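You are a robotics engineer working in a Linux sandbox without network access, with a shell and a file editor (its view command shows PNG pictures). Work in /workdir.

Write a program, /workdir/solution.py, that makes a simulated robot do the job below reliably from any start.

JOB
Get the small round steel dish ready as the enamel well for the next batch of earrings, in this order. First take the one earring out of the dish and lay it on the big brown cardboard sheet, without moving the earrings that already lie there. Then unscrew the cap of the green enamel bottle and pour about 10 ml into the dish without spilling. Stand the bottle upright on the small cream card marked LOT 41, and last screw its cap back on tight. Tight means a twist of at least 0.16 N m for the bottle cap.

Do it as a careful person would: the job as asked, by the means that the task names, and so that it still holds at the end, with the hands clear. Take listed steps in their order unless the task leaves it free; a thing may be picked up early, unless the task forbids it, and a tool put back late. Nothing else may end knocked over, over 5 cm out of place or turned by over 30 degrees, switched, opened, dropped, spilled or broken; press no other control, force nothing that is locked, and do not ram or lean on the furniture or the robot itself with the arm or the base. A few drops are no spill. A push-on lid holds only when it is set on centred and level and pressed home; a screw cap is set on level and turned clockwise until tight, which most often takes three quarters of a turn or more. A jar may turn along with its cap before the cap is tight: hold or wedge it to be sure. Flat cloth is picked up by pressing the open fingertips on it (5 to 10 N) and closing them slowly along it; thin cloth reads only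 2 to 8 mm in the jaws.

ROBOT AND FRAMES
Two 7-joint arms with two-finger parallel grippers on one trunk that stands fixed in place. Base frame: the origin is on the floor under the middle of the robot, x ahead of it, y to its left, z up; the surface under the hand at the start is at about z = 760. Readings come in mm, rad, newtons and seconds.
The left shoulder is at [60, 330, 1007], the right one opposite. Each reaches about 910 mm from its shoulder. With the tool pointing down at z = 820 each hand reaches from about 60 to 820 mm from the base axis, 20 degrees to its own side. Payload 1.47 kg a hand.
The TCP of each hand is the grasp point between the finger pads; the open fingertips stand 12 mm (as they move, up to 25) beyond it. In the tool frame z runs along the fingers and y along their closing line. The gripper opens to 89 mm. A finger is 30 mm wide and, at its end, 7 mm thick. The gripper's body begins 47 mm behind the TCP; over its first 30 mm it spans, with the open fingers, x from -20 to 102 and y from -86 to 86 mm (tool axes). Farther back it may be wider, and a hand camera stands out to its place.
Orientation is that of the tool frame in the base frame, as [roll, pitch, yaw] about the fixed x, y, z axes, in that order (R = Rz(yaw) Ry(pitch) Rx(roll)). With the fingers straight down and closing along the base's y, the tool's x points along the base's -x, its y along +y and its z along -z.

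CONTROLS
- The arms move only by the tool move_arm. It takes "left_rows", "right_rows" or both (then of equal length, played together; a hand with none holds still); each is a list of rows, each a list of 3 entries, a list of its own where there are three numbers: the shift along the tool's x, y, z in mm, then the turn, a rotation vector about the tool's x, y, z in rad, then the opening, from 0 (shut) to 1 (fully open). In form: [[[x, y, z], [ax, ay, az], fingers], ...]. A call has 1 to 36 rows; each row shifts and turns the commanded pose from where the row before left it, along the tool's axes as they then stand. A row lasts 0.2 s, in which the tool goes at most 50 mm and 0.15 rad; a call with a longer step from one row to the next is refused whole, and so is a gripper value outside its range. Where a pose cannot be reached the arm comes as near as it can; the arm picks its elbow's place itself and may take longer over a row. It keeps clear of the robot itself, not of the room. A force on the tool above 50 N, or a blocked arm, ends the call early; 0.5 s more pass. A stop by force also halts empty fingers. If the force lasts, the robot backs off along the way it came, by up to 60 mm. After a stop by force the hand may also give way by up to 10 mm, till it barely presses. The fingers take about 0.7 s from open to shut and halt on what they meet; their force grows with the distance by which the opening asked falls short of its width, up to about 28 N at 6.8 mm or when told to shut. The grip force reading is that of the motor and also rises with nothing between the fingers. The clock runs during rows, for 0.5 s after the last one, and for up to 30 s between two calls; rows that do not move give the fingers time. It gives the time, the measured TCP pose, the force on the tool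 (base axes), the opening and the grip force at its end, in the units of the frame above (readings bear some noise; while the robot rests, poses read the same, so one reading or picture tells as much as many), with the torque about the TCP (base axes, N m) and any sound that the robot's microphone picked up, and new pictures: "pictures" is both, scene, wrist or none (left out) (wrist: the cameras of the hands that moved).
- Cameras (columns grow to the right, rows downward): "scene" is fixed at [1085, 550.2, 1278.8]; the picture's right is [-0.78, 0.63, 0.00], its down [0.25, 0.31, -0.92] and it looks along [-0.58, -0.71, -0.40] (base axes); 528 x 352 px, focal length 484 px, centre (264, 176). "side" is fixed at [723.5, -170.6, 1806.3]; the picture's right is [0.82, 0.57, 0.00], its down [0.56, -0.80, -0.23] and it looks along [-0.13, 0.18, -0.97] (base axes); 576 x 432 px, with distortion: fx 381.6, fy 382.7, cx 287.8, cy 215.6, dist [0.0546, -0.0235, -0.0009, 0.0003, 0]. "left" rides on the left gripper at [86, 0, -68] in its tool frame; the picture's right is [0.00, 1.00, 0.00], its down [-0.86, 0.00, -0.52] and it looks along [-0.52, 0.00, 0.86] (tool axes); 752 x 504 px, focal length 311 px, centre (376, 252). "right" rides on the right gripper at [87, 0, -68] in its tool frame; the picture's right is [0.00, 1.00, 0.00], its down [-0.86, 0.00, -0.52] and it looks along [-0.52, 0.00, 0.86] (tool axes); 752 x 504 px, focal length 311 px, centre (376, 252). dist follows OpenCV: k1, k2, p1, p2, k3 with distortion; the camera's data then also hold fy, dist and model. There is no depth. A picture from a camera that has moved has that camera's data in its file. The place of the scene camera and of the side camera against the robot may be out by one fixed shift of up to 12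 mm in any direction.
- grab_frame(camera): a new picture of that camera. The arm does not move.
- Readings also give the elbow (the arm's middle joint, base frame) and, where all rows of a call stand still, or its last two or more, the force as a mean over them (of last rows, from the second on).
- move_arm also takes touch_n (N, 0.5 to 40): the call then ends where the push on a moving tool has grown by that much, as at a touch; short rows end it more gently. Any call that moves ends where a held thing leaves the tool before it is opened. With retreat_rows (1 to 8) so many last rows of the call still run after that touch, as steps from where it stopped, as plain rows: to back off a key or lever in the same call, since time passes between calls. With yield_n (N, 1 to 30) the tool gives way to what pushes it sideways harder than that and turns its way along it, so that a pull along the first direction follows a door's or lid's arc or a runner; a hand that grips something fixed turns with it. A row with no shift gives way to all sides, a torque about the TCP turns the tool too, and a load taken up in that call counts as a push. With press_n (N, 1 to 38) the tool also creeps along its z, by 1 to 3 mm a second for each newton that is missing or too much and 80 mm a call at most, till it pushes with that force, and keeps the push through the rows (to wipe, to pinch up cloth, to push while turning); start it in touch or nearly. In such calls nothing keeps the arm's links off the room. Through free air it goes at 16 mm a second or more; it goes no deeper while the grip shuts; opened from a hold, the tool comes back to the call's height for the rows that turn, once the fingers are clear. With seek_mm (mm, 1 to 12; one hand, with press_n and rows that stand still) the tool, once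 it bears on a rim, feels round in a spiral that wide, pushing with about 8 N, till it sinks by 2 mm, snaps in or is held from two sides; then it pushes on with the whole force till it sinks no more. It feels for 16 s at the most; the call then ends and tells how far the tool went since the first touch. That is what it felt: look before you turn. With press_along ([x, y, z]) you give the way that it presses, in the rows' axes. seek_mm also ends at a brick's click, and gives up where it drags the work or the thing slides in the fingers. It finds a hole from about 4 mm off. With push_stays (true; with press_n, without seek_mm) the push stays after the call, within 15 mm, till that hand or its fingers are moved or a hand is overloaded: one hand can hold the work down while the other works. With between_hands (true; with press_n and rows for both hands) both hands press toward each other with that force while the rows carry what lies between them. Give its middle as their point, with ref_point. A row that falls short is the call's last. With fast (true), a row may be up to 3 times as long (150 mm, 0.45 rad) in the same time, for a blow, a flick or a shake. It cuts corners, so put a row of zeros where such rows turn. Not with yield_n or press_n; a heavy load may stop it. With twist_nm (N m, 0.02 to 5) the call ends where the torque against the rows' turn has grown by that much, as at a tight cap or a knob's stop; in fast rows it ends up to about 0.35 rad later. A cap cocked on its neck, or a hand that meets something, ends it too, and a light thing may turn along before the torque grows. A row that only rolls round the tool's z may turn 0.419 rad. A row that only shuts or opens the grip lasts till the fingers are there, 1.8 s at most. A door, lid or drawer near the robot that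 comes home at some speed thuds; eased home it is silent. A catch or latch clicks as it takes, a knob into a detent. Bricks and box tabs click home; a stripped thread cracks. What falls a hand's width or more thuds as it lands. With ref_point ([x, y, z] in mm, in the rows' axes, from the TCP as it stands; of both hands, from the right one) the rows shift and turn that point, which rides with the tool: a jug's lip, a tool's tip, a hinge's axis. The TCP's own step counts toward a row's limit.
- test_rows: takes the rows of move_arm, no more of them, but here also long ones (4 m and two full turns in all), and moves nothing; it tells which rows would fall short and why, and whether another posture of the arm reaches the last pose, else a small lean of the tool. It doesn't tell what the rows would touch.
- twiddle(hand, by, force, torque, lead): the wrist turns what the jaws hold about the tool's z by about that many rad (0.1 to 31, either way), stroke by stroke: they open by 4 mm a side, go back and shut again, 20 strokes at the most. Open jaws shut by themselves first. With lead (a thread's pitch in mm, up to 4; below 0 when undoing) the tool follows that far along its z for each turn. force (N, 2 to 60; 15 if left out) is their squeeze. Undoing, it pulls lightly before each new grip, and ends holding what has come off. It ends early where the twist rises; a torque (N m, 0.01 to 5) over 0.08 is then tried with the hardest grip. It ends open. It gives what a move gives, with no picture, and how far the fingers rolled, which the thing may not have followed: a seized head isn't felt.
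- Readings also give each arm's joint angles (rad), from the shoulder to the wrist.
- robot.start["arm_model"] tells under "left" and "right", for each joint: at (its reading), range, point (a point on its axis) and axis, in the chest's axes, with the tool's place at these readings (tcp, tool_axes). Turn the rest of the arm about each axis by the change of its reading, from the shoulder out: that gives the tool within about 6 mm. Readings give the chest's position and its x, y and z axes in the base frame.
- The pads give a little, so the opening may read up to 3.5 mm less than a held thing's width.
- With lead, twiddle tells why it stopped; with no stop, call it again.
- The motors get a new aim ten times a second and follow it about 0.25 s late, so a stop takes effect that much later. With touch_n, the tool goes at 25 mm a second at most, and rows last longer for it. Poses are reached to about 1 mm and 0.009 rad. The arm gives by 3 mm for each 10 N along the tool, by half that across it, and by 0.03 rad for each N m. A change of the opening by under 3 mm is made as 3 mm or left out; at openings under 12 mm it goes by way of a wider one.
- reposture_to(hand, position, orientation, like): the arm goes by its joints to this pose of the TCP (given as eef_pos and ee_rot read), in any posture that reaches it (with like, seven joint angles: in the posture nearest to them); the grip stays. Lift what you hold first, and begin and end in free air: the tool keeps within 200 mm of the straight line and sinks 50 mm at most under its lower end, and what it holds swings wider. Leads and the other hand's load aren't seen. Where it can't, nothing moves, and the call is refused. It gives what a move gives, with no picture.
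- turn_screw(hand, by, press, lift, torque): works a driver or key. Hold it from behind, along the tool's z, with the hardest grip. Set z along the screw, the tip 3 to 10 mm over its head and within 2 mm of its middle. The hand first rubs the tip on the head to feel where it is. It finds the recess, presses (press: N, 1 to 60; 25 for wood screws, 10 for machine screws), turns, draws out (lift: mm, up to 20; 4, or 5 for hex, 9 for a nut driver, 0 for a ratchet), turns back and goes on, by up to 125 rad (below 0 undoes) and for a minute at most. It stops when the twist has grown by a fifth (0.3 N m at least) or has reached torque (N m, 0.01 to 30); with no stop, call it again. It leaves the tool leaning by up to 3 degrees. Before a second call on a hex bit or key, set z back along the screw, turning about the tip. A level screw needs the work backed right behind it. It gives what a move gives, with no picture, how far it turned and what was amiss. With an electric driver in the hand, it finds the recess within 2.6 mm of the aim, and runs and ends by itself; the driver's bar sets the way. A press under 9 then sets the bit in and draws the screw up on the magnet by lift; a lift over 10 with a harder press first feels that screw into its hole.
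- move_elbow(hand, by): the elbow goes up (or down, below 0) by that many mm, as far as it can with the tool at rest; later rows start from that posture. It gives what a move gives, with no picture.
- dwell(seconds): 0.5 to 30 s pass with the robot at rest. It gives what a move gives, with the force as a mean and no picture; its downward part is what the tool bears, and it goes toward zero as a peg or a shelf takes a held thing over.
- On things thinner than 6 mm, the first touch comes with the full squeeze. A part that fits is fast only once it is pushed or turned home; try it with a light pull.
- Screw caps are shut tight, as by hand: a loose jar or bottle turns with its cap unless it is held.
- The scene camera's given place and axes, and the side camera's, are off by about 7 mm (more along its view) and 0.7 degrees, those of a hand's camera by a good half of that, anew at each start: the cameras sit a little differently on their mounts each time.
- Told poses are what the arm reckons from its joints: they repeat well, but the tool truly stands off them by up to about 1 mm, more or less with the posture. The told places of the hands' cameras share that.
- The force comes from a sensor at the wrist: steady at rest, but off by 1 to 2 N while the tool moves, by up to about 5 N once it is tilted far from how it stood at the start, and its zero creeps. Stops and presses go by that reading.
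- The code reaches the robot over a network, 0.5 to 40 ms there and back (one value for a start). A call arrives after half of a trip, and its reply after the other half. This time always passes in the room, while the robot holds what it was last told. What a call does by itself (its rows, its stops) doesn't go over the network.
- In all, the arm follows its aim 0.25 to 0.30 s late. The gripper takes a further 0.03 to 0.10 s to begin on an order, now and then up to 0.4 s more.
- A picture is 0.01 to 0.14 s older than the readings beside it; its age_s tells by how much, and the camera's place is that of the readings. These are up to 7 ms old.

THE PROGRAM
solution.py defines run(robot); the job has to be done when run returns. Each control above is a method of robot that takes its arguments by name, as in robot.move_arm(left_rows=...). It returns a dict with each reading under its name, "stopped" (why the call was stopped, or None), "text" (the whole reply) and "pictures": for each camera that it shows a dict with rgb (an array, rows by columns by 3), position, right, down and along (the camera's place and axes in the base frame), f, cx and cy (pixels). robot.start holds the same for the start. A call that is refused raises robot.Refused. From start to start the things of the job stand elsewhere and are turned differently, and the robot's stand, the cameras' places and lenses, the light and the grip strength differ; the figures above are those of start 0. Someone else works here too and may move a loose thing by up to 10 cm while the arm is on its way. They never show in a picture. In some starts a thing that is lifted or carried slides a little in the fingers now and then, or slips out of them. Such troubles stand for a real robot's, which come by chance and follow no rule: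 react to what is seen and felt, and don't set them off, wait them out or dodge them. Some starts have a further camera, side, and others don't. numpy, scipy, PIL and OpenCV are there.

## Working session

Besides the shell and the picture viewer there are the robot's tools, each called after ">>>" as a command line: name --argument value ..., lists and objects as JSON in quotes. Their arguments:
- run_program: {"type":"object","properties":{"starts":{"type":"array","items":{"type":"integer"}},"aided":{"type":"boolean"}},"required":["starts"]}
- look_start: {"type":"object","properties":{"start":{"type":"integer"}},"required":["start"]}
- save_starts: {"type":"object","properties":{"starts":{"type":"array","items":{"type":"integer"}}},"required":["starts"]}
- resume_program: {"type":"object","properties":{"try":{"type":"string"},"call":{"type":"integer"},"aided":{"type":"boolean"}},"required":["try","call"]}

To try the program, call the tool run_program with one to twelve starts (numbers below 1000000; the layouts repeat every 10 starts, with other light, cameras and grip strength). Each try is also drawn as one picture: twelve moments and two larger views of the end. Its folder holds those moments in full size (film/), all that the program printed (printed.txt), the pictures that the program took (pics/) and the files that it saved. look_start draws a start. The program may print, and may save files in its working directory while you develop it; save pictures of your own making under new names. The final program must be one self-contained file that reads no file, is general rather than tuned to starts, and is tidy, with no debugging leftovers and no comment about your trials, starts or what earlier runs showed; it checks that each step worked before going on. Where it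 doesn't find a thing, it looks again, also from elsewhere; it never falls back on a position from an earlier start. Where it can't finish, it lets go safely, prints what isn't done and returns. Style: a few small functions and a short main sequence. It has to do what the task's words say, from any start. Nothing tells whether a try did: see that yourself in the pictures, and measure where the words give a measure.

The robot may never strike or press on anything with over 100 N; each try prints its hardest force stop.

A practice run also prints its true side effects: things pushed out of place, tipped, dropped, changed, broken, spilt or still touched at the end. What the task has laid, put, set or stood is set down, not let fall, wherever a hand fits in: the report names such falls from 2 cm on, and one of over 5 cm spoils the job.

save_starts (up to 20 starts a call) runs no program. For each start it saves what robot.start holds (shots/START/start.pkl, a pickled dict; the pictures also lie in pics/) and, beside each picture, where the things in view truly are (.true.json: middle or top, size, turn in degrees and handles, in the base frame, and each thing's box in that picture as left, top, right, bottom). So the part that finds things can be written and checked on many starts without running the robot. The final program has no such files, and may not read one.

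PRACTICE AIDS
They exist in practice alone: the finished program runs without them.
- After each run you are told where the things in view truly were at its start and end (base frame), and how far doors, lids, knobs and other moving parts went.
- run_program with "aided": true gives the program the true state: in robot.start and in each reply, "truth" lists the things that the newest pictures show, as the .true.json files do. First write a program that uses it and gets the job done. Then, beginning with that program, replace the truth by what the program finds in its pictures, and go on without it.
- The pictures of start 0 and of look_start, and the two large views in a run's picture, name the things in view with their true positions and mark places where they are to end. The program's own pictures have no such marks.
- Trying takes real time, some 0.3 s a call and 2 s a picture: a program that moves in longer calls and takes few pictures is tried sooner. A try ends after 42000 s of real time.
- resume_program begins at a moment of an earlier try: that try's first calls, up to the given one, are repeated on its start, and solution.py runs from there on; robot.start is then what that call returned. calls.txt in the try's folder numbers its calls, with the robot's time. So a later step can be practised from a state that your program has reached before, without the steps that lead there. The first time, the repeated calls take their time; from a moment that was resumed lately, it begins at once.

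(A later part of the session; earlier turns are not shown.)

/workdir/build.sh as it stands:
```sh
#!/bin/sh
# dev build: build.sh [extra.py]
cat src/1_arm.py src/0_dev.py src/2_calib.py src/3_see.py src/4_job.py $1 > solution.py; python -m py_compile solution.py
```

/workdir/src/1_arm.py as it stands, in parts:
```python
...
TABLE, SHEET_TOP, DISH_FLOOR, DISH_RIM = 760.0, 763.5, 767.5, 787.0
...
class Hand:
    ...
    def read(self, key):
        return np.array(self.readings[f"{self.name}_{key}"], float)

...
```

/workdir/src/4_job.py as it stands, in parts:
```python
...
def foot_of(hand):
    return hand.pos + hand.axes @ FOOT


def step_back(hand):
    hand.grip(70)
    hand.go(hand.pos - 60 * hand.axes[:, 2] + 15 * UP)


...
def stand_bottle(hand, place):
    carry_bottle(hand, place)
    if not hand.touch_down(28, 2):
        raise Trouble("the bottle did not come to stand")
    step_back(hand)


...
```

```bash
cd /workdir; cat src/4_job.py
```

```text
REST_POSTURE = {"left": [0.57, -0.51, -0.38, 2.25, -0.18, 1.38, -2.87], "right": [1.13, -0.51, -0.44, 2.03, -0.21, 1.58, -2.4]}
LEVEL_POSTURE = [0.5, 0.6, -0.4, 2.4, 1.8, 1.7, -2.9]
LEVEL = 84  # the right hand's tilt while the bottle in it is upright
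GRIP_HEIGHT, GRIP_SHORT = 51, 9  # where its TCP then is: above the bottle's foot, short of its axis
FOOT = attitude(0, LEVEL).T @ [GRIP_SHORT, 0, -GRIP_HEIGHT]
LIP = attitude(0, LEVEL).T @ [GRIP_SHORT + 10, 0, 92 - GRIP_HEIGHT]
PADS = 12 * UP
ASIDE = np.array([380.0, 170.0, TABLE])  # where the left hand waits with the cap
ROOMY = np.array([370.0, -170.0, TABLE])  # where it has room to lie low
BACK = np.array([440.0, -330.0, 930.0])  # where the right hand waits
STROKE = 76
WANTED_ML = 10.0
TIGHT_NM = 0.2


def persist(tries, step, *args):
    """Runs a step, and again from its beginning as long as it meets trouble."""
    for left in reversed(range(tries)):
        try:
            return step(*args)
        except Trouble as trouble:
            note('!! TROUBLE',step.__name__,trouble)
            if not left:
                raise


def locate(hand, find, name, az, tilt, distance, height=0):
    """Looks for a thing where it last was, then from farther off and from other sides."""
    guess = hand.where[name]
    for x, y, turn, farther in ((0, 0, 0, 0), (0, 0, 0, 130), (-90, 90, -25, 170), (90, 90, 15, 170), (90, -90, -25, 170), (-90, -90, 15, 170)):
        found = find(hand.look_at(guess + [x, y, height], az + turn, tilt, distance + farther), guess)
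        if found is not None:
            return found
    raise Trouble(f"the {name} is not to be seen")


def park(hand, az):
    hand.rise(950)
    hand.go([380, 290 * hand.side, 1000], az, 0)


def free_place(where):
    """A bare place on the bench, where both hands reach well."""
    places = [np.array([450, y, TABLE]) for y in (-150, -80, 0, 70)]
    return max(places, key=lambda place: min(apart(place, where["card"]) - 100, apart(place, where["dish"]) - 120, 0))


def set_down(hand, place, hang, az=None, tilt=None):
    """Carries a thing that hangs up to hang below the fingertips over all else, and lets it go once it rests."""
    height = TABLE + hang + (120 if apart(hand.tips, place) > 40 else 25)
    hand.go(at(hand.tips, height), point=TIPS, step=20)
    hand.reach(at(place, height), az, None, TIPS, step=25)
    hand.reach(at(place, TABLE + hang + 20), None, tilt, TIPS)
    if not hand.holds or not hand.touch_down(hang + 25, 2) or not hand.holds:
        raise Trouble(f"the {hand.cargo} slipped")
    hand.grip(50)
    hand.rise(930)


def survey(hand, stations, middle):
    """Looks over the bench and learns from it how the camera is mounted and tinted."""
    pictures = [hand.look_at(at(xy, TABLE), az, tilt, distance).picture for xy, az, tilt, distance in stations]
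    hand.mount, hand.tint = fit_mount(pictures, middle), bench_tint(pictures)
    return [View(picture, hand.mount, hand.tint) for picture in pictures]


def first_sight(views, find, middle):
    return next((found for view in views if (found := find(view, middle)) is not None), middle)


def look_around(left, right):
    for hand in (left, right):
        hand.gap = 24
        park(hand, None)
        hand.reposture(hand.pos, 180, 0, REST_POSTURE[hand.name])
    middle = np.array([560.0, 100, TABLE])
    views = survey(left, (((470, 120), 190, 0, 310), ((560, 60), 270, 35, 310), ((670, 130), 345, 25, 420)), middle)
    park(left, 340)
    left.where["bottle"] = first_sight(views[::-1], find_bottle, middle + [120, 50, 0])
    middle = np.array([560.0, -100, TABLE])
    views += survey(right, (((460, -110), 170, 0, 300), ((620, -130), 30, 15, 400), ((560, -60), 90, 35, 270)), middle)
    for name, find in (("dish", find_dish), ("card", find_card), ("sheet", find_free_spot)):
        right.where[name] = first_sight(views[::-1], find, middle)
    note('WHERE',right.where)


def look_at_earring(hand):
    """The earring's stone, the dish if it lies in that, and a close view from above."""
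    hand.rise(835)
    az, _ = hand.lean_toward(hand.where["earring"])
    stone = locate(hand, find_stone, "earring", az, 15, 145)
    for _ in range(2):
        hand.where["earring"], view = stone, hand.look_at(stone, az, 15, 145)
        dish = find_dish(view, stone, 70)
        dish = dish if dish is not None and apart(dish, stone) < DISH_RADIUS else None
        stone = find_stone(view, at(stone, 2.5 + (TABLE if dish is None else DISH_FLOOR)))
        if stone is None:
            raise Trouble("the earring has moved")
        if apart(stone, hand.where["earring"]) < 20:
            break
    return stone, dish, view


def pinch_pose(stone, dish, view):
    """Where and how to pinch: across the earring's loop, or as near to that as the dish's wall allows."""
    middle, best = earring_pose(view, stone)
    if dish is None:
        return at(middle, TABLE), best
    spot = at(dish + (middle - dish) * 10 / max(apart(middle, dish), 10), DISH_FLOOR)
    return spot, min(range(best - 90, best + 90, 6), key=lambda az: (max(abs((middle - spot) @ heading(az + 90)), 3), abs(az - best)))


def pinch_earring(hand, stone, dish, view):
    """Closes the fingertips on the earring while they press on what it lies on."""
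    spot, az = pinch_pose(stone, dish, view)
    hand.rise(835)
    hand.reach(at(spot, 832), (az + 80) % 180 - 80, 0)
    again = find_stone(hand.look(), stone, 25, 0.02)
    if again is None or apart(again, stone) > 5:
        raise Trouble("the earring has moved")
    if hand.go(spot + TIPS + 6 * UP, step=5, touch_n=2.5) or not hand.touch_down(14, 1.5) or hand.tips[2] > spot[2] + 5:
        raise Trouble("the fingers did not come down beside the earring")
    hand.play([STILL] * 3, press_n=4)
    hand.cargo = "earring"
    hand.grip(0, press_n=4)
    hand.rise(826)
    if not hand.holds:
        raise Trouble("the fingers missed the earring")


def lay_earring(hand, spot):
    hand.reach(at(spot, SHEET_TOP + 36), *hand.lean_toward(spot), TIPS, step=30)
    if is_cardboard(hand.look().sample(grid(spot + 18 * heading(hand.angles[0]), 10, 1.0))).mean() < 0.8:
        raise Trouble("the sheet has moved")
    hand.go(at(spot, SHEET_TOP + 18), point=TIPS, step=5, touch_n=2.5)
    if not hand.touch_down(26, 1):
        raise Trouble("the earring did not reach the sheet")
    hand.go(hand.pos + 2 * UP)
    hand.grip(24)


def earring_is_laid(stone, dish, view):
    return dish is None and is_cardboard(view.sample(grid(stone, 14, 1.0))).mean() > 0.7


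def carry_earring(hand):
    """One go at it, from wherever the earring is: done once it is seen lying on the cardboard."""
    hand.rise(835)
    hand.gap = 0 if hand.holds else 24
    az, _ = hand.lean_toward(hand.where["sheet"])
    hand.where["sheet"] = spot = locate(hand, lambda view, _: find_free_spot(view, hand.where["dish"]), "sheet", az, 20, 230)
    if not hand.holds:
        sighting = look_at_earring(hand)
        if earring_is_laid(*sighting):
            return
        pinch_earring(hand, *sighting)
    lay_earring(hand, spot)
    if not earring_is_laid(*look_at_earring(hand)):
        raise Trouble("the earring is not on the sheet")


def move_earring(left, right):
    right.where["dish"] = dish = locate(right, find_dish, "dish", 45, 15, 220)
    right.where["earring"] = at(dish, DISH_FLOOR + 2.5)
    persist(9, carry_earring, right)


def take_off_bench(hand, name, middle, az, tilt):
    """Takes a low thing with the very ends of the fingers."""
    hand.gap = 56
    hand.reach(at(middle, TABLE + 130), az, tilt, TIPS, step=30)
    if not hand.go(at(middle, TABLE + 40), point=TIPS, step=5, touch_n=2):
        hand.touch_down(50, 2)
    hand.go(hand.pos + UP)
    hand.take(name, 21, 38)


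def turn_up(hand, name, middle, az):
    """Brings a fallen thing nearer, and turns its side toward az to the top if the arm reaches for that."""
    out, lean = hand.lean_toward(middle)
    if hand.lean_toward(middle + 90 * heading(az))[1] < 10:
        take_off_bench(hand, name, middle, az, -20)
        set_down(hand, ROOMY, 50, 305, 70)
    else:
        take_off_bench(hand, name, middle, out + np.clip((az - out + 90) % 180 - 90, -40, 40), lean + 10)
        set_down(hand, ROOMY, 50, 305)


def find_upright(hand, find, name, length):
    """The foot of the bottle or the cap, which is first turned upright if it has fallen over."""
    for _ in range(6):
        hand.gap = 42
        hand.rise(930)
        az, tilt = hand.lean_toward(hand.where[name])
        foot, top = locate(hand, find, name, az, max(tilt, 35), 260, 60)
        hand.where[name] = middle = at(foot + top * length / 2, TABLE)
        if top[2] > 0:
            return foot
        turn_up(hand, name, middle, hand.bearing(middle - hand.where["bottle"] if top[2] else top))
    raise Trouble(f"the {name} does not stay upright")


def take_by_cap(hand, foot):
    az, tilt = hand.lean_toward(foot)
    tilt = max(tilt, 10)
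    for back, leeway in ((55, 12), (22, 6)):
        hand.reach(at(foot, TABLE + 90 + back / 5) - back * attitude(az, tilt)[:, 2], az, tilt, PADS)
        seen = find_bottle(hand.look(), foot)
        if seen is None or apart(seen, foot) > leeway:
            hand.go(hand.pos - 40 * hand.axes[:, 2])
            raise Trouble("the bottle has moved")
        foot = seen
    if hand.go(at(foot, TABLE + 90), az, tilt, PADS, step=5, touch_n=4):
        raise Trouble("the fingers came down on the bottle")
    hand.take("bottle", 21, 33)


def fetch_bottle(hand):
    """Stands the closed bottle where both hands can work on it."""
    place = free_place(hand.where)
    if not hand.holds:
        foot = find_upright(hand, find_green, "bottle", 95)
        if apart(foot, place) > 30:
            take_by_cap(hand, foot)
    if hand.holds:
        set_down(hand, place, 85)
    hand.go(at(place + [0, 130, 0], 990), 420, 0)


def free_side(place, dish):
    """The bearing on which the level right hand comes to a place clear of the dish."""
    def room(az):
        return min(apart(place - behind * heading(az), dish) for behind in range(0, 260, 20))
    return max((80, 70, 55, 95), key=lambda az: min(room(az), 100))


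def foot_of(hand):
    return hand.pos + hand.axes @ FOOT


def step_back(hand):
    hand.grip(70)
    hand.go(hand.pos - 60 * hand.axes[:, 2] + 15 * UP)


def stand_back(hand):
    """Takes the level right hand out of the left one's way."""
    step_back(hand)
    hand.rise(920)
    hand.go(BACK, 80, LEVEL)


def hold_bottle(hand, shape):
    """Takes the standing bottle round its body, unless the hand has it already."""
    if hand.holds:
        return
    step_back(hand)
    az = free_side(hand.where["bottle"], hand.where["dish"])
    foot = locate(hand, lambda view, near: find_bottle(view, near, shape), "bottle", az, 65, 230, 55)
    az = free_side(foot, hand.where["dish"])
    for short, leeway in ((75, 12), (30, 6)):
        hand.where["bottle"] = foot
        hand.reach(foot - short * heading(az), az, LEVEL, FOOT)
        foot = find_bottle(hand.look(), foot, shape)
        if foot is None or apart(foot, hand.where["bottle"]) > leeway:
            raise Trouble("the bottle has moved")
    hand.reach(foot, az, LEVEL, FOOT, step=10)
    hand.take("bottle", 27, 36)


def hand_over_bottle(left, right):
    stand_back(right)
    persist(5, fetch_bottle, left)
    persist(2, hold_bottle, right, CAPPED)


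def come_over_neck(left, right, side):
    """Brings the left hand over the bottle that the right one holds, turned to one side of its stroke."""
    foot = foot_of(right)
    left.rise(925)
    left.reach(at(foot, 930), right.angles[0] + 360 + side * STROKE / 2, 0, step=30)
    left.reach(foot + 128 * UP)
    return foot


def unscrew(left, right):
    """Turns the cap stroke by stroke, until it follows a light pull or the fingers find the neck bare."""
    left.gap = 36
    foot = come_over_neck(left, right, -1)
    az = left.angles[0]
    if left.go(foot + 106 * UP, step=5, touch_n=5):
        raise Trouble("the fingers came down on the cap")
    for stroke in range(12):
        height = 106 + 0.8 * min(stroke, 4)
        left.take("cap", 17, 31)
        if left.read("opening") < 23.5:
            left.grip(36)
            return left.rise(925)
        left.go(foot + (height + 1) * UP, az + STROKE, 0)
        if stroke >= 3 and not left.go(left.pos + 9 * UP, step=1, touch_n=4):
            return left.rise(925)
        left.grip(36)
        left.go(foot + (height + 0.8) * UP, az, 0)
    raise Trouble("the cap does not come off")


def open_bottle(left, right):
    for name, find in (("dish", find_dish), ("card", find_card)):
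        right.where[name] = locate(right, find, name, 70, 25, 260)
    right.go(BACK + [0, 60, 30], 80, 60)
    right.reposture(BACK + [0, 60, -15], 80, LEVEL, LEVEL_POSTURE)
    persist(3, hand_over_bottle, left, right)
    persist(3, unscrew, left, right)
    persist(2, left.go, (left.pos + at(ASIDE, 880)) / 2, 430, 0)
    persist(2, left.go, at(ASIDE, 830))


def carry_bottle(hand, place):
    """Carries the open bottle upright and just clear of the bench, by a lane beside the dish."""
    x, lane = foot_of(hand)[0], hand.where["dish"][1] - 80
    hand.rise(TABLE + GRIP_HEIGHT + 18)
    for xy in ((x, lane), (place[0], lane), place):
        hand.reach(at(xy, TABLE + 18), free_side(place, hand.where["dish"]), LEVEL, FOOT)


def tip(hand, dish, angle, turn=7):
    """Tips the bottle by angle from upright, with its lip low over the dish and its body clear of the rim."""
    slant = np.radians(np.clip(angle, 40, 100))
    height = max(DISH_RIM + 8 + 46 / np.tan(slant) + 6 / np.sin(slant), DISH_RIM + 16)
    hand.go(at(dish + [0, 5, 0], height), 90, LEVEL - angle, LIP, step=20, turn=turn)


def gauge(hand, dish):
    view = hand.look()
    seen = find_dish(view, dish, 70)
    if seen is None or apart(seen, dish) > 12:
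        raise Trouble("the dish has moved")
    return enamel_in(view, seen)


def pour_portion(hand):
    """Tips the bottle little by little while it watches the puddle, and tips it back in time."""
    persist(3, hold_bottle, hand, UNCAPPED)
    carry_bottle(hand, hand.where["dish"] - [0, 80, 0])
    hand.where["dish"] = dish = locate(hand, find_dish, "dish", 90, 45, 220)
    tip(hand, dish, 45)
    try:
        angle, growth = 64, 0
        tip(hand, dish, angle)
        poured = gauge(hand, dish)
        while poured + 0.5 * growth < WANTED_ML - 0.4 and angle < 130:
            if growth < 0.2:
                angle += 2 if poured < 0.5 else 1
                tip(hand, dish, angle)
            else:
                time.sleep(0.25)
            before, poured = poured, gauge(hand, dish)
            growth = poured - before
            note('   ANGLE',angle,'ml',round(poured,1))
        tip(hand, dish, angle - 25, turn=8.4)
        hand.play([STILL] * 5)
        poured = gauge(hand, dish)
        note('POURED',poured)
    finally:
        tip(hand, dish, 45)
    if poured < WANTED_ML - 1.5:
        raise Trouble(f"only {poured:.0f} ml are in the dish")


def pour(left, right):
    persist(4, pour_portion, right)


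def stand_bottle(hand, place):
    carry_bottle(hand, place)
    if not hand.touch_down(28, 2):
        raise Trouble("the bottle did not come to stand")
    step_back(hand)


def set_on_card(hand):
    """Stands the bottle on the card, sees that it stands there and takes hold of it again."""
    persist(3, hold_bottle, hand, UNCAPPED)
    stand_bottle(hand, hand.where["card"])
    hand.where["card"] = card = locate(hand, find_card, "card", hand.angles[0], 55, 250)
    persist(3, hold_bottle, hand, UNCAPPED)
    if apart(foot_of(hand), card) > 22:
        raise Trouble("the bottle does not stand on the card")


def stand_on_card(left, right):
    persist(4, set_on_card, right)


def pick_up_cap(hand):
    if hand.holds:
        set_down(hand, ROOMY, 50)
    cap = find_upright(hand, find_cap, "cap", 0)
    take_off_bench(hand, "cap", cap, hand.bearing(cap - hand.where["bottle"]), 0)
    hand.rise(925)


def seat_cap(left, right):
    """Sets the cap on the neck; if it was lost on the way, it is first picked up again."""
    if not left.holds:
        stand_back(right)
        persist(4, pick_up_cap, left)
    if not right.holds:
        left.go(at(ASIDE, 925), 430, 0)
        persist(3, hold_bottle, right, UNCAPPED)
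    foot = come_over_neck(left, right, 1)
    left.touch_down(26, 2)
    note('   touch',left.pos[2]-foot[2])
    left.play([STILL] * 3, press_n=4, seek_mm=5)
    note('   seated',left.pos[2]-foot[2])
    if not left.holds or left.pos[2] > foot[2] + 114:
        raise Trouble("the cap does not sink onto the neck")


def tighten(left):
    """Turns the cap stroke by stroke until it is tight; tells how far that was."""
    az, turned = left.angles[0], 0
    for _ in range(12):
        left.take("cap", 23.5, 31)
        idle = left.read("moment")[2]
        left.roll(STROKE, 10, press_n=3, twist_nm=TIGHT_NM + 0.05)
        turned += az - left.angles[0]
        twist = idle - left.read("moment")[2]
        note('   turned',turned,'twist',twist)
        left.grip(36)
        if twist >= TIGHT_NM:
            return turned
        left.roll(left.angles[0] - az, 20)
    raise Trouble("the cap does not get tight")


def close_bottle(left, right):
    for _ in range(3):
        persist(5, seat_cap, left, right)
        if tighten(left) > 150:
            break
        unscrew(left, right)
    else:
        raise Trouble("the cap keeps sitting askew")
    park(left, 420)
    step_back(right)
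    if apart(locate(right, find_bottle, "bottle", right.angles[0], 55, 280, 40), right.where["card"]) > 28:
        raise Trouble("the bottle has left the card")


def let_go(hand):
    """Sets down whatever the hand still holds, and lifts it clear."""
    if hand.holds and hand.name == "right" and hand.cargo == "bottle":
        step_back(hand) if foot_of(hand)[2] < TABLE + 5 else stand_bottle(hand, hand.where["card"])
    elif hand.holds:
        set_down(hand, ASIDE if hand.name == "left" else ROOMY, 85)
    hand.rise(950)


STEPS = (
    ("find the things", look_around),
    ("lay the earring on the sheet", move_earring),
    ("open the green bottle", open_bottle),
    ("pour 10 ml into the dish", pour),
    ("stand the bottle on the card", stand_on_card),
    ("screw the cap on tight", close_bottle),
)


def run(robot):
    readings, where = dict(robot.start), {}
    left, right = Hand(robot, "left", readings, where), Hand(robot, "right", readings, where)
    for i, (_, step) in enumerate(STEPS):
        try:
            note('=====',step.__name__)
            step(left, right)
            pickle.dump((where,left.mount,left.tint,right.mount,right.tint,left.gap,right.gap),open(f'state{i}.pkl','wb'))
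        except (Trouble, robot.Refused) as trouble:
            for hand in (left, right):
                with suppress(Trouble, robot.Refused):
                    persist(2, let_go, hand)
            print(f"Not done: {', '.join(name for name, _ in STEPS[i:])} ({trouble}).")
            return
    print("Done.")
```

```bash
cd /workdir; cat src/2_calib.py src/3_see.py; echo ------; cat dev.py; echo -----; cat e22.py; echo ----; cat e21.py; echo ----; cat e20.py; cat q.sh
```

```text
def bench_pattern(view, points):
    """The bench's fine pattern as seen from above, and where the view truly shows it."""
    grey = view.sample(points).mean(2)
    u, v = np.moveaxis(view.pixels(points), -1, 0)
    clear = (u > 5) & (u < view.rgb.shape[1] - 5) & (v > 5) & (v < 270)
    return blur(grey, 1.2) - blur(grey, 7), clear


def peak_offset(three):
    return (three[0] - three[2]) / (2 * (three[0] - 2 * three[1] + three[2]) - 1e-9)


def matching_pixels(first, second, centre, size=20, reach=18):
    """Pairs of pixels at which two views show the same spot of the bench."""
    points = grid(centre, 260, 1.0)
    (a, clear_a), (b, clear_b) = bench_pattern(first, points), bench_pattern(second, points)
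    pairs, wide = [], size + reach
    for row in range(wide, len(points) - wide, 20):
        for col in range(wide, len(points) - wide, 20):
            patch = np.s_[row - size:row + size + 1, col - size:col + size + 1]
            if not (clear_a[patch].all() and clear_b[patch].all()):
                continue
            around = b[row - wide:row + wide + 1, col - wide:col + wide + 1]
            score = cv2.matchTemplate(around, a[patch], cv2.TM_CCOEFF_NORMED)
            y, x = np.unravel_index(score.argmax(), score.shape)
            if score[y, x] > 0.7 and 0 < min(x, y) and max(x, y) < 2 * reach:
                shift = [x - reach + peak_offset(score[y, x - 1:x + 2]), y - reach + peak_offset(score[y - 1:y + 2, x]), 0]
                pairs.append((first.pixels(points[row, col]), second.pixels(points[row, col] + shift)))
    return np.reshape(pairs, (-1, 2, 2))


def fit_mount(pictures, centre):
    """The shift (mm) and turn (mrad) of a camera on its mount that make its pictures of the bench agree."""
    spread = np.r_[3, 3, 5, 5, 5, 5, np.tile([0.6, 0.6, 0.6, 1.5, 1.5, 1.5], len(pictures))]
    errors = np.zeros(len(spread))  # the mount's, then the arm's own at each picture

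    def views(errors):
        return [View(picture, errors[:6] + own) for picture, own in zip(pictures, errors[6:].reshape(-1, 6))]

    def misfit(errors, pairs):
        seen = views(errors)
        gaps = [seen[j].pixels(seen[i].points(p[:, 0], TABLE)) - p[:, 1] for (i, j), p in pairs.items()]
        return np.r_[np.concatenate(gaps).ravel(), 1.5 * errors / spread]

    for _ in range(2):
        seen = views(errors)
        pairs = {(i, j): matching_pixels(seen[i], seen[j], centre) for i in range(len(seen)) for j in range(i)}
        errors = least_squares(misfit, errors, loss="soft_l1", f_scale=0.5, args=(pairs,)).x
    note('calib',np.round(errors[:6],1),[len(p) for p in pairs.values()])
    return errors[:6]


def bench_tint(pictures):
    """The colour in which a camera shows the grey bench."""
    colours = np.concatenate([picture["rgb"][:270:4, ::4].reshape(-1, 3) for picture in pictures]) + 1.0
    return np.median(colours / colours.mean(1, keepdims=True), axis=0)


def outlines(mask, least_area):
    """The outlines of a mask's larger patches, the largest first."""
    found, _ = cv2.findContours(mask.astype(np.uint8), cv2.RETR_EXTERNAL, cv2.CHAIN_APPROX_SIMPLE)
    return sorted((c for c in found if cv2.contourArea(c) >= least_area), key=cv2.contourArea, reverse=True)


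def best_point(points, score):
    return points[np.unravel_index(score.argmax(), score.shape)]


def find_dish(view, near, half=230):
    """The middle of the dish's rim: where the edges of the picture run round a circle of its size."""
    points = grid(at(near, DISH_RIM), half, 1.0)
    grey = np.log(view.sample(points).mean(2) + 10)
    edges = (cv2.Sobel(grey, -1, 1, 0) + 1j * cv2.Sobel(grey, -1, 0, 1)) ** 2
    edges /= abs(edges) + 0.05
    spoke = grid(np.zeros(3), 45, 1.0) @ [1, 1j, 0]
    ring = np.exp(-(abs(spoke) - DISH_RADIUS) ** 2 + 2j * np.angle(spoke))
    score = sum(cv2.filter2D(part(edges).astype(float), -1, part(ring), borderType=cv2.BORDER_CONSTANT) for part in (np.real, np.imag))
    score /= abs(ring).sum()
    note('      dish',best_point(points, score),score.max().round(2))
    return best_point(points, score) if score.max() > 0.37 else None


def find_card(view, near):
    """The middle of the bright rectangle of the card's size."""
    points = grid(at(near, TABLE), 280, 1.0)
    grey = view.sample(points).mean(2)
    for level in range(230, 80, -10):
        bright = cv2.morphologyEx((grey > level).astype(np.uint8), cv2.MORPH_OPEN, np.ones((3, 3)))
        for outline in outlines(bright, 0.6 * np.prod(CARD_SIDES)):
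            middle, sides, _ = cv2.minAreaRect(outline)
            if np.abs(np.sort(sides) - CARD_SIDES).max() < 7:
                note('      card',(points[0, 0] + at(middle, 0)).round(1),np.round(sides),level)
                return points[0, 0] + at(middle, 0)
    return None


def is_cardboard(colours):
    red, green, blue = np.moveaxis(colours, -1, 0)
    return (red - blue > 0.12 * (red + blue) + 2) & (abs(2 * green - red - blue) < 0.55 * (red - blue))


def find_free_spot(view, near):
    """A place with bare cardboard all round it, close to near and in easy reach of the right hand."""
    points = grid(at(near, SHEET_TOP), 330, 1.0)
    bare = cv2.medianBlur(is_cardboard(blur(view.sample(points), 1.0)).astype(np.uint8), 7)
    room = cv2.distanceTransform(np.pad(bare, 1), cv2.DIST_L2, 5)[1:-1, 1:-1]
    way, stretch = (np.linalg.norm(points - at(place, SHEET_TOP), axis=2) for place in (near, SHOULDER * [1, -1]))
    score = np.where(room >= 36, room.clip(0, 48) - 0.2 * way - 0.2 * (stretch - 670).clip(0), -np.inf)
    note('      spot',best_point(points, score),room.max().round())
    return best_point(points, score) if room.max() >= 36 else None


def find_stone(view, near, half=130, least=0.135):
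    """The earring's green stone, the only small green speck about."""
    points = grid(near, half, 0.5)
    red, green, blue = np.moveaxis(blur(view.sample(points), 1.0), -1, 0)
    greenness = (green - np.maximum(red, blue)) / (green + 30)
    speck = greenness - cv2.morphologyEx(greenness.clip(0), cv2.MORPH_OPEN, np.ones((17, 17)))
    speck[blur((greenness > 0.1).astype(np.float32), 14) > 0.15] = 0
    note('      stone',best_point(points, speck),speck.max().round(2))
    return best_point(points, speck) if speck.max() > least else None


def earring_pose(view, stone):
    """The middle of the earring and the bearing of its straight wire, from the loop beside the stone."""
    colours = view.sample(grid(stone, 20, 0.25))
    thin = np.linalg.norm(blur(colours, 1.0) - cv2.medianBlur(colours.clip(0, 255).astype(np.uint8), 17), axis=2)
    thin = blur(np.minimum(thin, 25), 2.5)
    loop = np.r_[np.linspace(-4, 5, 10) - 10j, 5.3 - 1j * np.linspace(3, 9, 7), -4 - 5.6j + 4.4j * np.exp(1j * np.linspace(0.3, 3, 12))]

    def fit(pose):
        az, flip = pose
        wire = 80.5 + 80.5j + 4 * (flip * loop.real + 1j * loop.imag) * np.exp(1j * np.radians(az))
        return thin[wire.imag.astype(int), wire.real.astype(int)].mean()

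    az, flip = max(((az, flip) for az in range(0, 360, 4) for flip in (1, -1)), key=fit)
    note('      earring',az,flip,fit((az,flip)).round(1))
    return stone - 1.2 * flip * heading(az) - 5.3 * heading(az + 90), az


def is_bottle_green(colours):
    red, green, blue = np.moveaxis(colours, -1, 0)
    return (green - red > 0.16 * green + 3) & (green - blue > 0.02 * green) & (blue - red > -0.1 * green)


def shadow(view, shape, foot, axis):
    """The part of the picture that a round thing of this shape covers."""
    circle = CIRCLE[:, :2] @ np.linalg.svd([axis])[2][1:]
    canvas = np.zeros(view.rgb.shape[:2], np.uint8)
    for part in shape:
        corners = view.pixels(np.concatenate([foot + height * axis + radius * circle for height, radius in part]))
        hull = cv2.convexHull((16 * corners.clip(-2000, 3000)).astype(np.int32))
        cv2.fillConvexPoly(canvas, hull, 1, cv2.LINE_8, 4)
    return canvas


def fit_outline(view, gain, shape, pixel, az):
    """The gain, foot and axis of the shape at its best place: standing (az None), or lying with its top near az."""
    length, radius = np.concatenate(shape).max(0)
    height, unknowns = (length / 2, 2) if az is None else (radius, 3)

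    def pose(p):
        axis = UP if az is None else heading(p[2])
        return at(p, TABLE + height) - length / 2 * axis, axis

    starts = np.r_[view.points(pixel, TABLE + height)[:2], az or 0] + [[-8, -5, 0], [8, -5, 0], [0, 9, -20], [0, 0, 25]]
    fit = minimize(lambda p: -cv2.sumElems(gain * shadow(view, shape, *pose(p)))[0], starts[0, :unknowns], method="Nelder-Mead",
                   options={"initial_simplex": starts[:unknowns + 1, :unknowns], "xatol": 0.1, "fatol": 5})
    return -fit.fun * (1.03 if az is None else 1), *pose(fit.x)


def find_green(view, near, shape=CAPPED, bearings=(None, *range(0, 360, 60))):
    """The foot and the axis of the green bottle or its cap, from the green patch that fills its outline best."""
    green = is_bottle_green(blur(view.rgb, 0.7))
    gain = blur(np.where(green, 1, -0.3).astype(np.float32), 0.8)
    best, found = 0.55, None
    for patch in outlines(green, 150)[:4]:
        pixel = patch.reshape(-1, 2).mean(0)
        if apart(view.points(pixel, TABLE + 40), near) > 400:
            continue
        _, foot, axis = max((fit_outline(view, gain, shape, pixel, az) for az in bearings), key=lambda fit: fit[0])
        covered = shadow(view, shape, foot, axis)
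        halo = cv2.dilate(covered, np.ones((21, 21))) - cv2.dilate(covered, np.ones((5, 5)))
        match = cv2.mean(green.astype(np.uint8), covered)[0] - 3 * cv2.mean(green.astype(np.uint8), halo)[0]
        note('      green',foot.round(1),axis.round(2),round(match,2))
        if match > best:
            best, found = match, (foot, axis)
    return found


def find_bottle(view, near, shape=CAPPED):
    """The foot of the standing green bottle."""
    found = find_green(view, near, shape, [None])
    return found and found[0]


def find_cap(view, near):
    """The loose cap and the way its top faces: down if it shows its dark hollow, and taken as away if it is on its side."""
    found = find_green(view, near, CAP)
    if found is None:
        return None
    foot, axis = found
    if axis is not UP:
        return foot + 7 * axis, axis * np.sign(-axis @ view.axes[:, 1])
    hollow, rim = (np.median(view.sample(foot + 14 * UP + radius * CIRCLE[None])[..., 1]) for radius in (4, 12))
    note('      hollow',hollow,rim)
    return foot, UP if hollow > 0.8 * rim else -UP


def enamel_in(view, dish):
    """The millilitres in the dish, from how far the puddle has spread."""
    red, green, blue = np.moveaxis(view.sample(grid(at(dish, DISH_FLOOR + 3), 38, 0.5)), -1, 0)
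    vivid = np.where((green > 1.4 * red) & (red > blue - 0.1 * green), green - blue, 0)
    puddle = cv2.morphologyEx((vivid > max(0.62 * np.percentile(vivid, 99), 40)).astype(np.uint8), cv2.MORPH_OPEN, np.ones((5, 5)))
    area = max((cv2.contourArea(cv2.convexHull(outline)) for outline in outlines(puddle, 20)), default=0) / 4
    depth = 2 + 0.115 * np.sqrt(area / np.pi)
    note('      puddle r',np.sqrt(area/np.pi).round(1),'ml',round(area*depth/1000,1))
    return area * depth / 1000
------
def resume(robot,src,i):
    readings=dict(robot.start);where={};left,right=Hand(robot,"left",readings,where),Hand(robot,"right",readings,where)
    w,left.mount,left.tint,right.mount,right.tint,left.gap,right.gap=pickle.load(open(f'/workdir/runs/{src}/state{i}.pkl','rb'))
    where.update(w);left.cargo,right.cargo='cap','bottle';return left,right
def out(*a):
    with open('res.txt','a') as f: print(*a,file=f)
def tr(name):
    c=[x for x in LAST['truth'] or [] if x['name']==name];return c[0] if c else None
def loose_cap():
    c=[x for x in LAST['truth'] or [] if x['name']=='bottle cap' and x['centre'][2]<800];return c[0] if c else None
SLIP=[]  # entries: [cargo, caller name, n-th such call, share of rows]
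_play=Hand.play
def play(self,rows,**opt):
    names=[f.function for f in __import__('inspect').stack()[1:7]]
    if SLIP and self.holds and self.cargo==SLIP[0][0] and SLIP[0][1] in '/'.join(names):
        SLIP[0][2]-=1
        if SLIP[0][2]<=0:
            k=max(1,int(round(SLIP.pop(0)[3]*len(rows))));LAST.pop('aim',None)
            if k>1: _play(self,rows[:k-1],**opt)
            out('slip',self.cargo,names[:4],self.tips.round())
            self.where[self.cargo]=at(self.tips,TABLE)
            part=[[list(map(float,rows[k-1][0])),list(map(float,rows[k-1][1])),0.62]]+[[[0,0,0],[0,0,0],0.62]]*2
            self.readings.update(self.robot.move_arm(**{f"{self.name}_rows":part},pictures='none'))
            self.where[self.cargo]=at(self.tips,TABLE)
            _play(self,[STILL])
            note('!! INJECTED SLIP',self.cargo)
            if not opt: raise Trouble('injected slip')
            return True
    return _play(self,rows,**opt)
Hand.play=play
def seed(left): return np.random.default_rng(int(abs(left.mount[0])*1e4))
-----
def unscrew(left,right):
    left.gap=36;foot=come_over_neck(left,right,-1);left.go(None,left.angles[0]+STROKE)
def poses(left,right):
    carry_bottle(right,right.where["dish"]-[0,80,0]);dish=locate(right, find_dish, "dish", 90, 45, 220)
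    for a in (45,64,105,80,45): tip(right,dish,a)
    globals()['UNCAPPED']=CAPPED
    set_on_card(right);come_over_neck(left,right,1);left.go(None,left.angles[0]-STROKE);park(left,420);step_back(right)
STEPS=(STEPS[0],STEPS[2],('p',poses))
----
def arm(left,right):
    r=seed(left);k=r.integers(4)
    SLIP.append(['cap',*[('go/persist/open_bottle',1),('go/persist/open_bottle',2),('come_over_neck',1),('come_over_neck',2)][k],r.uniform(0.2,1)])
STEPS=(STEPS[0],('arm',arm),('p',lambda l,r:park(r,80)),STEPS[2],STEPS[4],STEPS[5])
----
def arm(left,right):
    r=seed(left);n=int(r.choice([1,2,2,2]));SLIP.append(['bottle','set_down',n,r.uniform(0.6,1) if n==1 else r.uniform(0.1,1)])
STEPS=(STEPS[0],('arm',arm),('p',lambda l,r:park(r,80)),STEPS[2])
#!/bin/sh
# q.sh run_start [from-pattern]: compact posture log
sed -n "/${2:-=====}/,\$p" runs/$1/log.txt | grep -E "^  [0-9.]+ [rl] |TROUBLE|INJECT" | sed 's/; the commanded.*//;s/ go / /;s/ err [^]]*\] [0-9.]*//;s/ gap [^ ]*//;s/ Mz [^ ]*//;s/\.0\([],]\)/\1/g;s/, /,/g;s/ {[^}]*}//' | cut -c1-${3:-170}
```

```bash
cd /workdir; ls runs | tail -12; ./q.sh 033_start69 open_bottle | head -40; grep WHERE runs/033_start69/log.txt
```

```text
030_start61
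030_start64
030_start66
030_start67
030_start69
031_start66
032_start63
032_start66
033_start65
033_start66
033_start67
033_start69
  28.5 r open_bottle/locate [579,-45,1045,70,25] F [0,-0.9,-0.7] E [137,-275,1289] Q [0.95,0.16,-0.63,2.04,0.63,0.78,-1.29]  
  30.2 r open_bottle/locate [500,75,1018,70,25] F [-0.1,-0.6,-1.3] E [118,-256,1289] Q [1.21,0.16,-0.57,2.14,0.6,0.57,-1.02]  
  33.5 r open_bottle [440,-270,960,80,60] F [-0.2,-1.1,-1.3] E [29,-454,1276] Q [0.93,-0.48,-1.21,2.5,0.73,1.02,-2.08]  
  37.1 r step_back/grip at [440.6,-270.3,915.2] [80,84] F [-0.2,-1.7,-1.5] E [203,-329,1268] Q [0.28,0.36,-0.82,2.4,1.34,1.85,-2.74]  
  38.1 r stand_back/step_back [430,-329,936,80,84] F [-0.1,-1.5,-1.7] E [204,-348,1267] Q [0.16,0.38,-0.86,2.31,1.22,1.96,-2.73]  
  38.9 r hand_over_bottle/stand_back [440,-330,930,80,84] F [-0.3,-1.4,-1.4] E [216,-348,1260] Q [0.14,0.42,-0.84,2.28,1.25,1.97,-2.74]  
  40.7 l find_upright/locate [598,264,1068,353,35] F [0.2,-0.3,-0.2] E [68,346,1304] Q [0.44,-0.17,-0.34,2.5,-0.21,0.2,0.16]  
  42.9 l fetch_bottle/take_by_cap [667,256,915,353,10] F [0.3,-0.1,-0.2] E [212,277,1258] Q [0.46,0.4,-0.4,1.71,0.21,0.88,-0.14]  
  44.1 l fetch_bottle/take_by_cap [672,255,876,353,10] F [0.1,0,0] E [227,271,1246] Q [0.45,0.47,-0.38,1.74,0.23,0.8,-0.14]  
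  46.0 l fetch_bottle/take_by_cap [676,254,850,353,10] F [0.1,0.2,-0.2] E [238,269,1238] Q [0.43,0.52,-0.36,1.74,0.26,0.75,-0.16] 
  47.2 l take/grip at [674,254,861.9] [353,10] F [0.2,0,-0.2] E [238,269,1238] Q [0.43,0.52,-0.36,1.74,0.26,0.75,-0.16]  
  49.2 l fetch_bottle/set_down [678,253,965,353,10] F [0.2,0,-1.2] E [208,282,1261] Q [0.44,0.38,-0.39,1.55,0.16,1.06,-0.1]  
  53.6 l fetch_bottle/set_down [450,-150,965,353,10] F [0.6,-0.1,-0.8] E [145,192,1257] Q [1.07,0.4,-0.17,1.49,-0.06,1.14,0.82]  
  55.4 l fetch_bottle/set_down [450,-150,865,353,10] F [0.4,-0.3,-0.8] E [155,177,1244] Q [1.06,0.48,-0.15,1.67,-0.07,0.88,0.84]  
  60.1 l set_down/touch_down [446,-149,780,353,10] F [0.4,0.1,0] E [160,169,1237] Q [1.06,0.52,-0.15,1.7,-0.07,0.82,0.86] STOP  the force on the tool changed by as much a
  61.1 l set_down/grip at [445.4,-149.1,861.7] [353,10] F [0.1,0.2,-0.1] E [160,169,1237] Q [1.06,0.52,-0.15,1.7,-0.07,0.82,0.86]  
  62.5 l set_down/rise [445,-149,930,353,10] F [0.2,-0.1,-0.1] E [150,186,1251] Q [1.06,0.43,-0.15,1.61,-0.08,0.98,0.84]  
  65.1 l hand_over_bottle/fetch_bottle [450,-20,990,420,0] F [0.1,0.2,-0.3] E [126,254,1287] Q [1.02,0.17,-0.32,1.78,0.06,1.2,1.74]  
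  65.9 r step_back/grip at [439.5,-330.2,929.9] [80,84] F [-0.3,-1.9,-1.7] E [216,-348,1260] Q [0.14,0.42,-0.84,2.28,1.25,1.97,-2.74]  
  66.9 r hold_bottle/step_back [429,-389,951,80,84] F [-0.3,-1.6,-1.5] E [221,-370,1254] Q [0,0.46,-0.86,2.16,1.15,2.09,-2.73]  
  68.6 r hold_bottle/locate [420,-317,970,80,65] F [-0.3,-1.4,-1.3] E [171,-328,1283] Q [0.39,0.24,-0.87,2.47,1.2,1.49,-2.7]  
  71.2 r hand_over_bottle/hold_bottle [434,-224,760,80,84] F [-0.4,-1.8,-1.6] E [249,-312,1236] Q [0.27,0.55,-0.69,2.42,1.46,1.78,-2.92]  STOP  the arm was blocked
!! TROUBLE hold_bottle stopped in row 5 (right hand): the arm was blocked
  72.0 r step_back/grip at [433.2,-240,832.1] [80,81] F [-0.5,-1.8,-1.6] E [249,-312,1236] Q [0.27,0.55,-0.69,2.42,1.46,1.78,-2.92]  
  73.0 r hold_bottle/step_back [423,-298,857,80,81] F [-0.4,-1.5,-1.6] E [242,-336,1243] Q [0.17,0.52,-0.77,2.37,1.3,1.85,-2.89]  
  75.0 r hold_bottle/locate [418,-317,970,80,65] F [-0.3,-1.5,-1.3] E [166,-330,1285] Q [0.39,0.22,-0.88,2.48,1.2,1.47,-2.7]  
  76.7 r hand_over_bottle/hold_bottle [434,-224,760,80,84] F [-0.6,-1.9,-1.5] E [260,-312,1226] Q [0.25,0.6,-0.67,2.4,1.46,1.8,-2.94]  STOP  the arm was blocked
!! TROUBLE hold_bottle stopped in row 5 (right hand): the arm was blocked
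!! TROUBLE hand_over_bottle stopped in row 5 (right hand): the arm was blocked
  77.5 r step_back/grip at [431.7,-242.3,821.1] [80,81] F [-0.4,-1.9,-1.6] E [260,-312,1226] Q [0.25,0.6,-0.67,2.4,1.46,1.8,-2.94]  
  78.3 r stand_back/step_back [422,-301,846,80,81] F [-0.2,-1.7,-1.6] E [260,-313,1227] Q [0.25,0.59,-0.67,2.4,1.46,1.8,-2.95]  STOP  the arm was blocked
!! TROUBLE hand_over_bottle stopped in row 2 (right hand): the arm was blocked
  79.1 r step_back/grip at [430.2,-243,822.7] [81,81] F [-0.2,-1.8,-1.6] E [260,-313,1227] Q [0.25,0.59,-0.67,2.4,1.45,1.8,-2.95]  
  80.1 r stand_back/step_back [420,-301,847,81,81] F [-0.1,-2.1,-1.2] E [253,-338,1233] Q [0.14,0.57,-0.75,2.35,1.3,1.87,-2.92]  
  81.5 r stand_back/rise [420,-302,920,80,81] F [-0.3,-1.9,-1.6] E [186,-340,1276] Q [0.24,0.3,-0.87,2.4,1.22,1.83,-2.73]  
  82.5 r hand_over_bottle/stand_back [440,-330,930,80,84] F [-0.4,-1.8,-1.6] E [217,-348,1259] Q [0.13,0.42,-0.83,2.27,1.25,1.97,-2.74]  
  86.5 l find_upright/locate [398,-89,1068,309,35] F [-0.3,-0.3,0] E [78,340,1304] Q [1.26,-0.18,-0.4,2.51,-0.24,0.2,0.18]  
  90.4 l hand_over_bottle/fetch_bottle [450,-20,990,420,0] F [0.1,-0.3,-0.1] E [126,252,1287] Q [1.04,0.18,-0.34,1.76,0.06,1.21,1.73]  
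  91.2 r step_back/grip at [440.3,-329.6,930.1] [80,84] F [-0.5,-2,-1.8] E [216,-348,1260] Q [0.13,0.42,-0.83,2.28,1.25,1.97,-2.74]  
  92.2 r hold_bottle/step_back [430,-388,951,80,84] F [0.3,-1.5,-2.1] E [225,-367,1252] Q [0.02,0.48,-0.88,2.15,1.16,2.11,-2.73]  
WHERE {'bottle': array([675.30706806, 254.48998896, 760.        ]), 'dish': array([591., -13., 787.]), 'card': array([511.79415894, 107.17654419, 760.        ]), 'sheet': array([ 701. , -135. ,  763.5])}
```

```bash
cd /workdir; ls runs/033_start69; ls runs/033_start69/film | head -20
```

```text
calls.txt
film
film.png
k001_look_around-survey.pkl
k002_look_around-survey.pkl
k003_look_around-survey.pkl
k004_look_around-survey.pkl
k005_look_around-survey.pkl
k006_look_around-survey.pkl
k007_open_bottle-locate.pkl
k008_open_bottle-locate.pkl
k009_find_upright-locate.pkl
k010_fetch_bottle-take_by_cap.pkl
k011_fetch_bottle-take_by_cap.pkl
k012_hold_bottle-locate.pkl
k013_hold_bottle-locate.pkl
k014_find_upright-locate.pkl
k015_hold_bottle-locate.pkl
log.txt
pics
printed.txt
solution.py
state0.pkl
00_0s.png
01_11s.png
02_17s.png
03_30s.png
04_36s.png
05_49s.png
06_55s.png
07_67s.png
08_72s.png
09_86s.png
10_92s.png
11_100s.png
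```

```bash
cd /workdir; python - <<'E'
from PIL import Image
a=Image.open('runs/033_start69/film/08_72s.png');print(a.size)
E
cat runs/033_start69/printed.txt | head -30; python - <<'E'
import json,glob
for s in range(10):
    t=json.load(open(glob.glob(f'/workdir/shots/{s}/pics/*scene*.true.json')[0]))
    t=t if isinstance(t,list) else t.get('things',t)
    print(s,[(x['name'],[round(v) for v in x['centre']][:2]) for x in t if x['name'] in('steel dish','lot card','green enamel bottle')])
E
```

```text
(640, 400)
Not done: open the green bottle, p (stopped in row 2 (right hand): the arm was blocked; the commanded pose is now the measured one).
0 [('green enamel bottle', [639, 145]), ('steel dish', [590, -60]), ('lot card', [480, 20])]
1 [('green enamel bottle', [718, 210]), ('steel dish', [640, -60]), ('lot card', [532, 69])]
2 [('green enamel bottle', [802, 65]), ('steel dish', [590, -60]), ('lot card', [483, -7])]
3 [('green enamel bottle', [875, 190]), ('steel dish', [640, -110]), ('lot card', [530, -30])]
4 [('green enamel bottle', [828, 103]), ('steel dish', [590, -110]), ('lot card', [471, 1])]
5 [('green enamel bottle', [887, 88]), ('steel dish', [590, -110]), ('lot card', [471, 8])]
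6 [('green enamel bottle', [818, 239]), ('steel dish', [590, -60]), ('lot card', [488, -102])]
7 [('green enamel bottle', [542, 141]), ('steel dish', [640, -60]), ('lot card', [542, 58])]
8 [('green enamel bottle', [587, 220]), ('steel dish', [590, -60]), ('lot card', [480, 20])]
9 [('green enamel bottle', [677, 252]), ('steel dish', [590, -10]), ('lot card', [511, 104])]
```

View /workdir/runs/033_start69/film/08_72s.png

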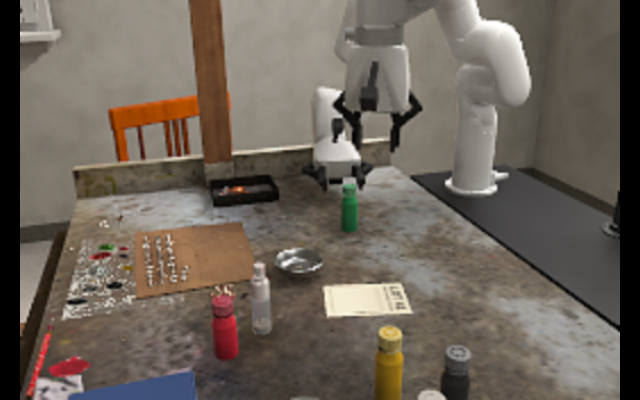

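```bash
cd /workdir; python - <<'E'
import re
p='src/4_job.py';s=open(p).read()
s=s.replace('''    places = [np.array([450, y, TABLE]) for y in (-150, -80, 0, 70)]
''','''    places = [np.array([450, max(y, where["dish"][1] - 85), TABLE]) for y in (-150, -80, 0, 70)]
''')
s=s.replace('''    """A bare place on the bench, where both hands reach well."""''','''    """A bare place where both hands reach well, with room for the right wrist short of the bench's raised end."""''')
s=s.replace('''    if hand.holds and hand.name == "right" and hand.cargo == "bottle":
        step_back(hand) if foot_of(hand)[2] < TABLE + 5 else stand_bottle(hand, hand.where["card"])
    elif hand.holds:
''','''    by_its_body = hand.holds and hand.name == "right" and hand.cargo == "bottle"
    if by_its_body and foot_of(hand)[2] < TABLE + 5:
        step_back(hand)
    elif by_its_body:
        stand_bottle(hand, hand.where["card"])
    elif hand.holds:
''')
open(p,'w').write(s)
E
cat dev.py e22.py > v/x.py; ./build.sh v/x.py
```

```text
(no output)
```

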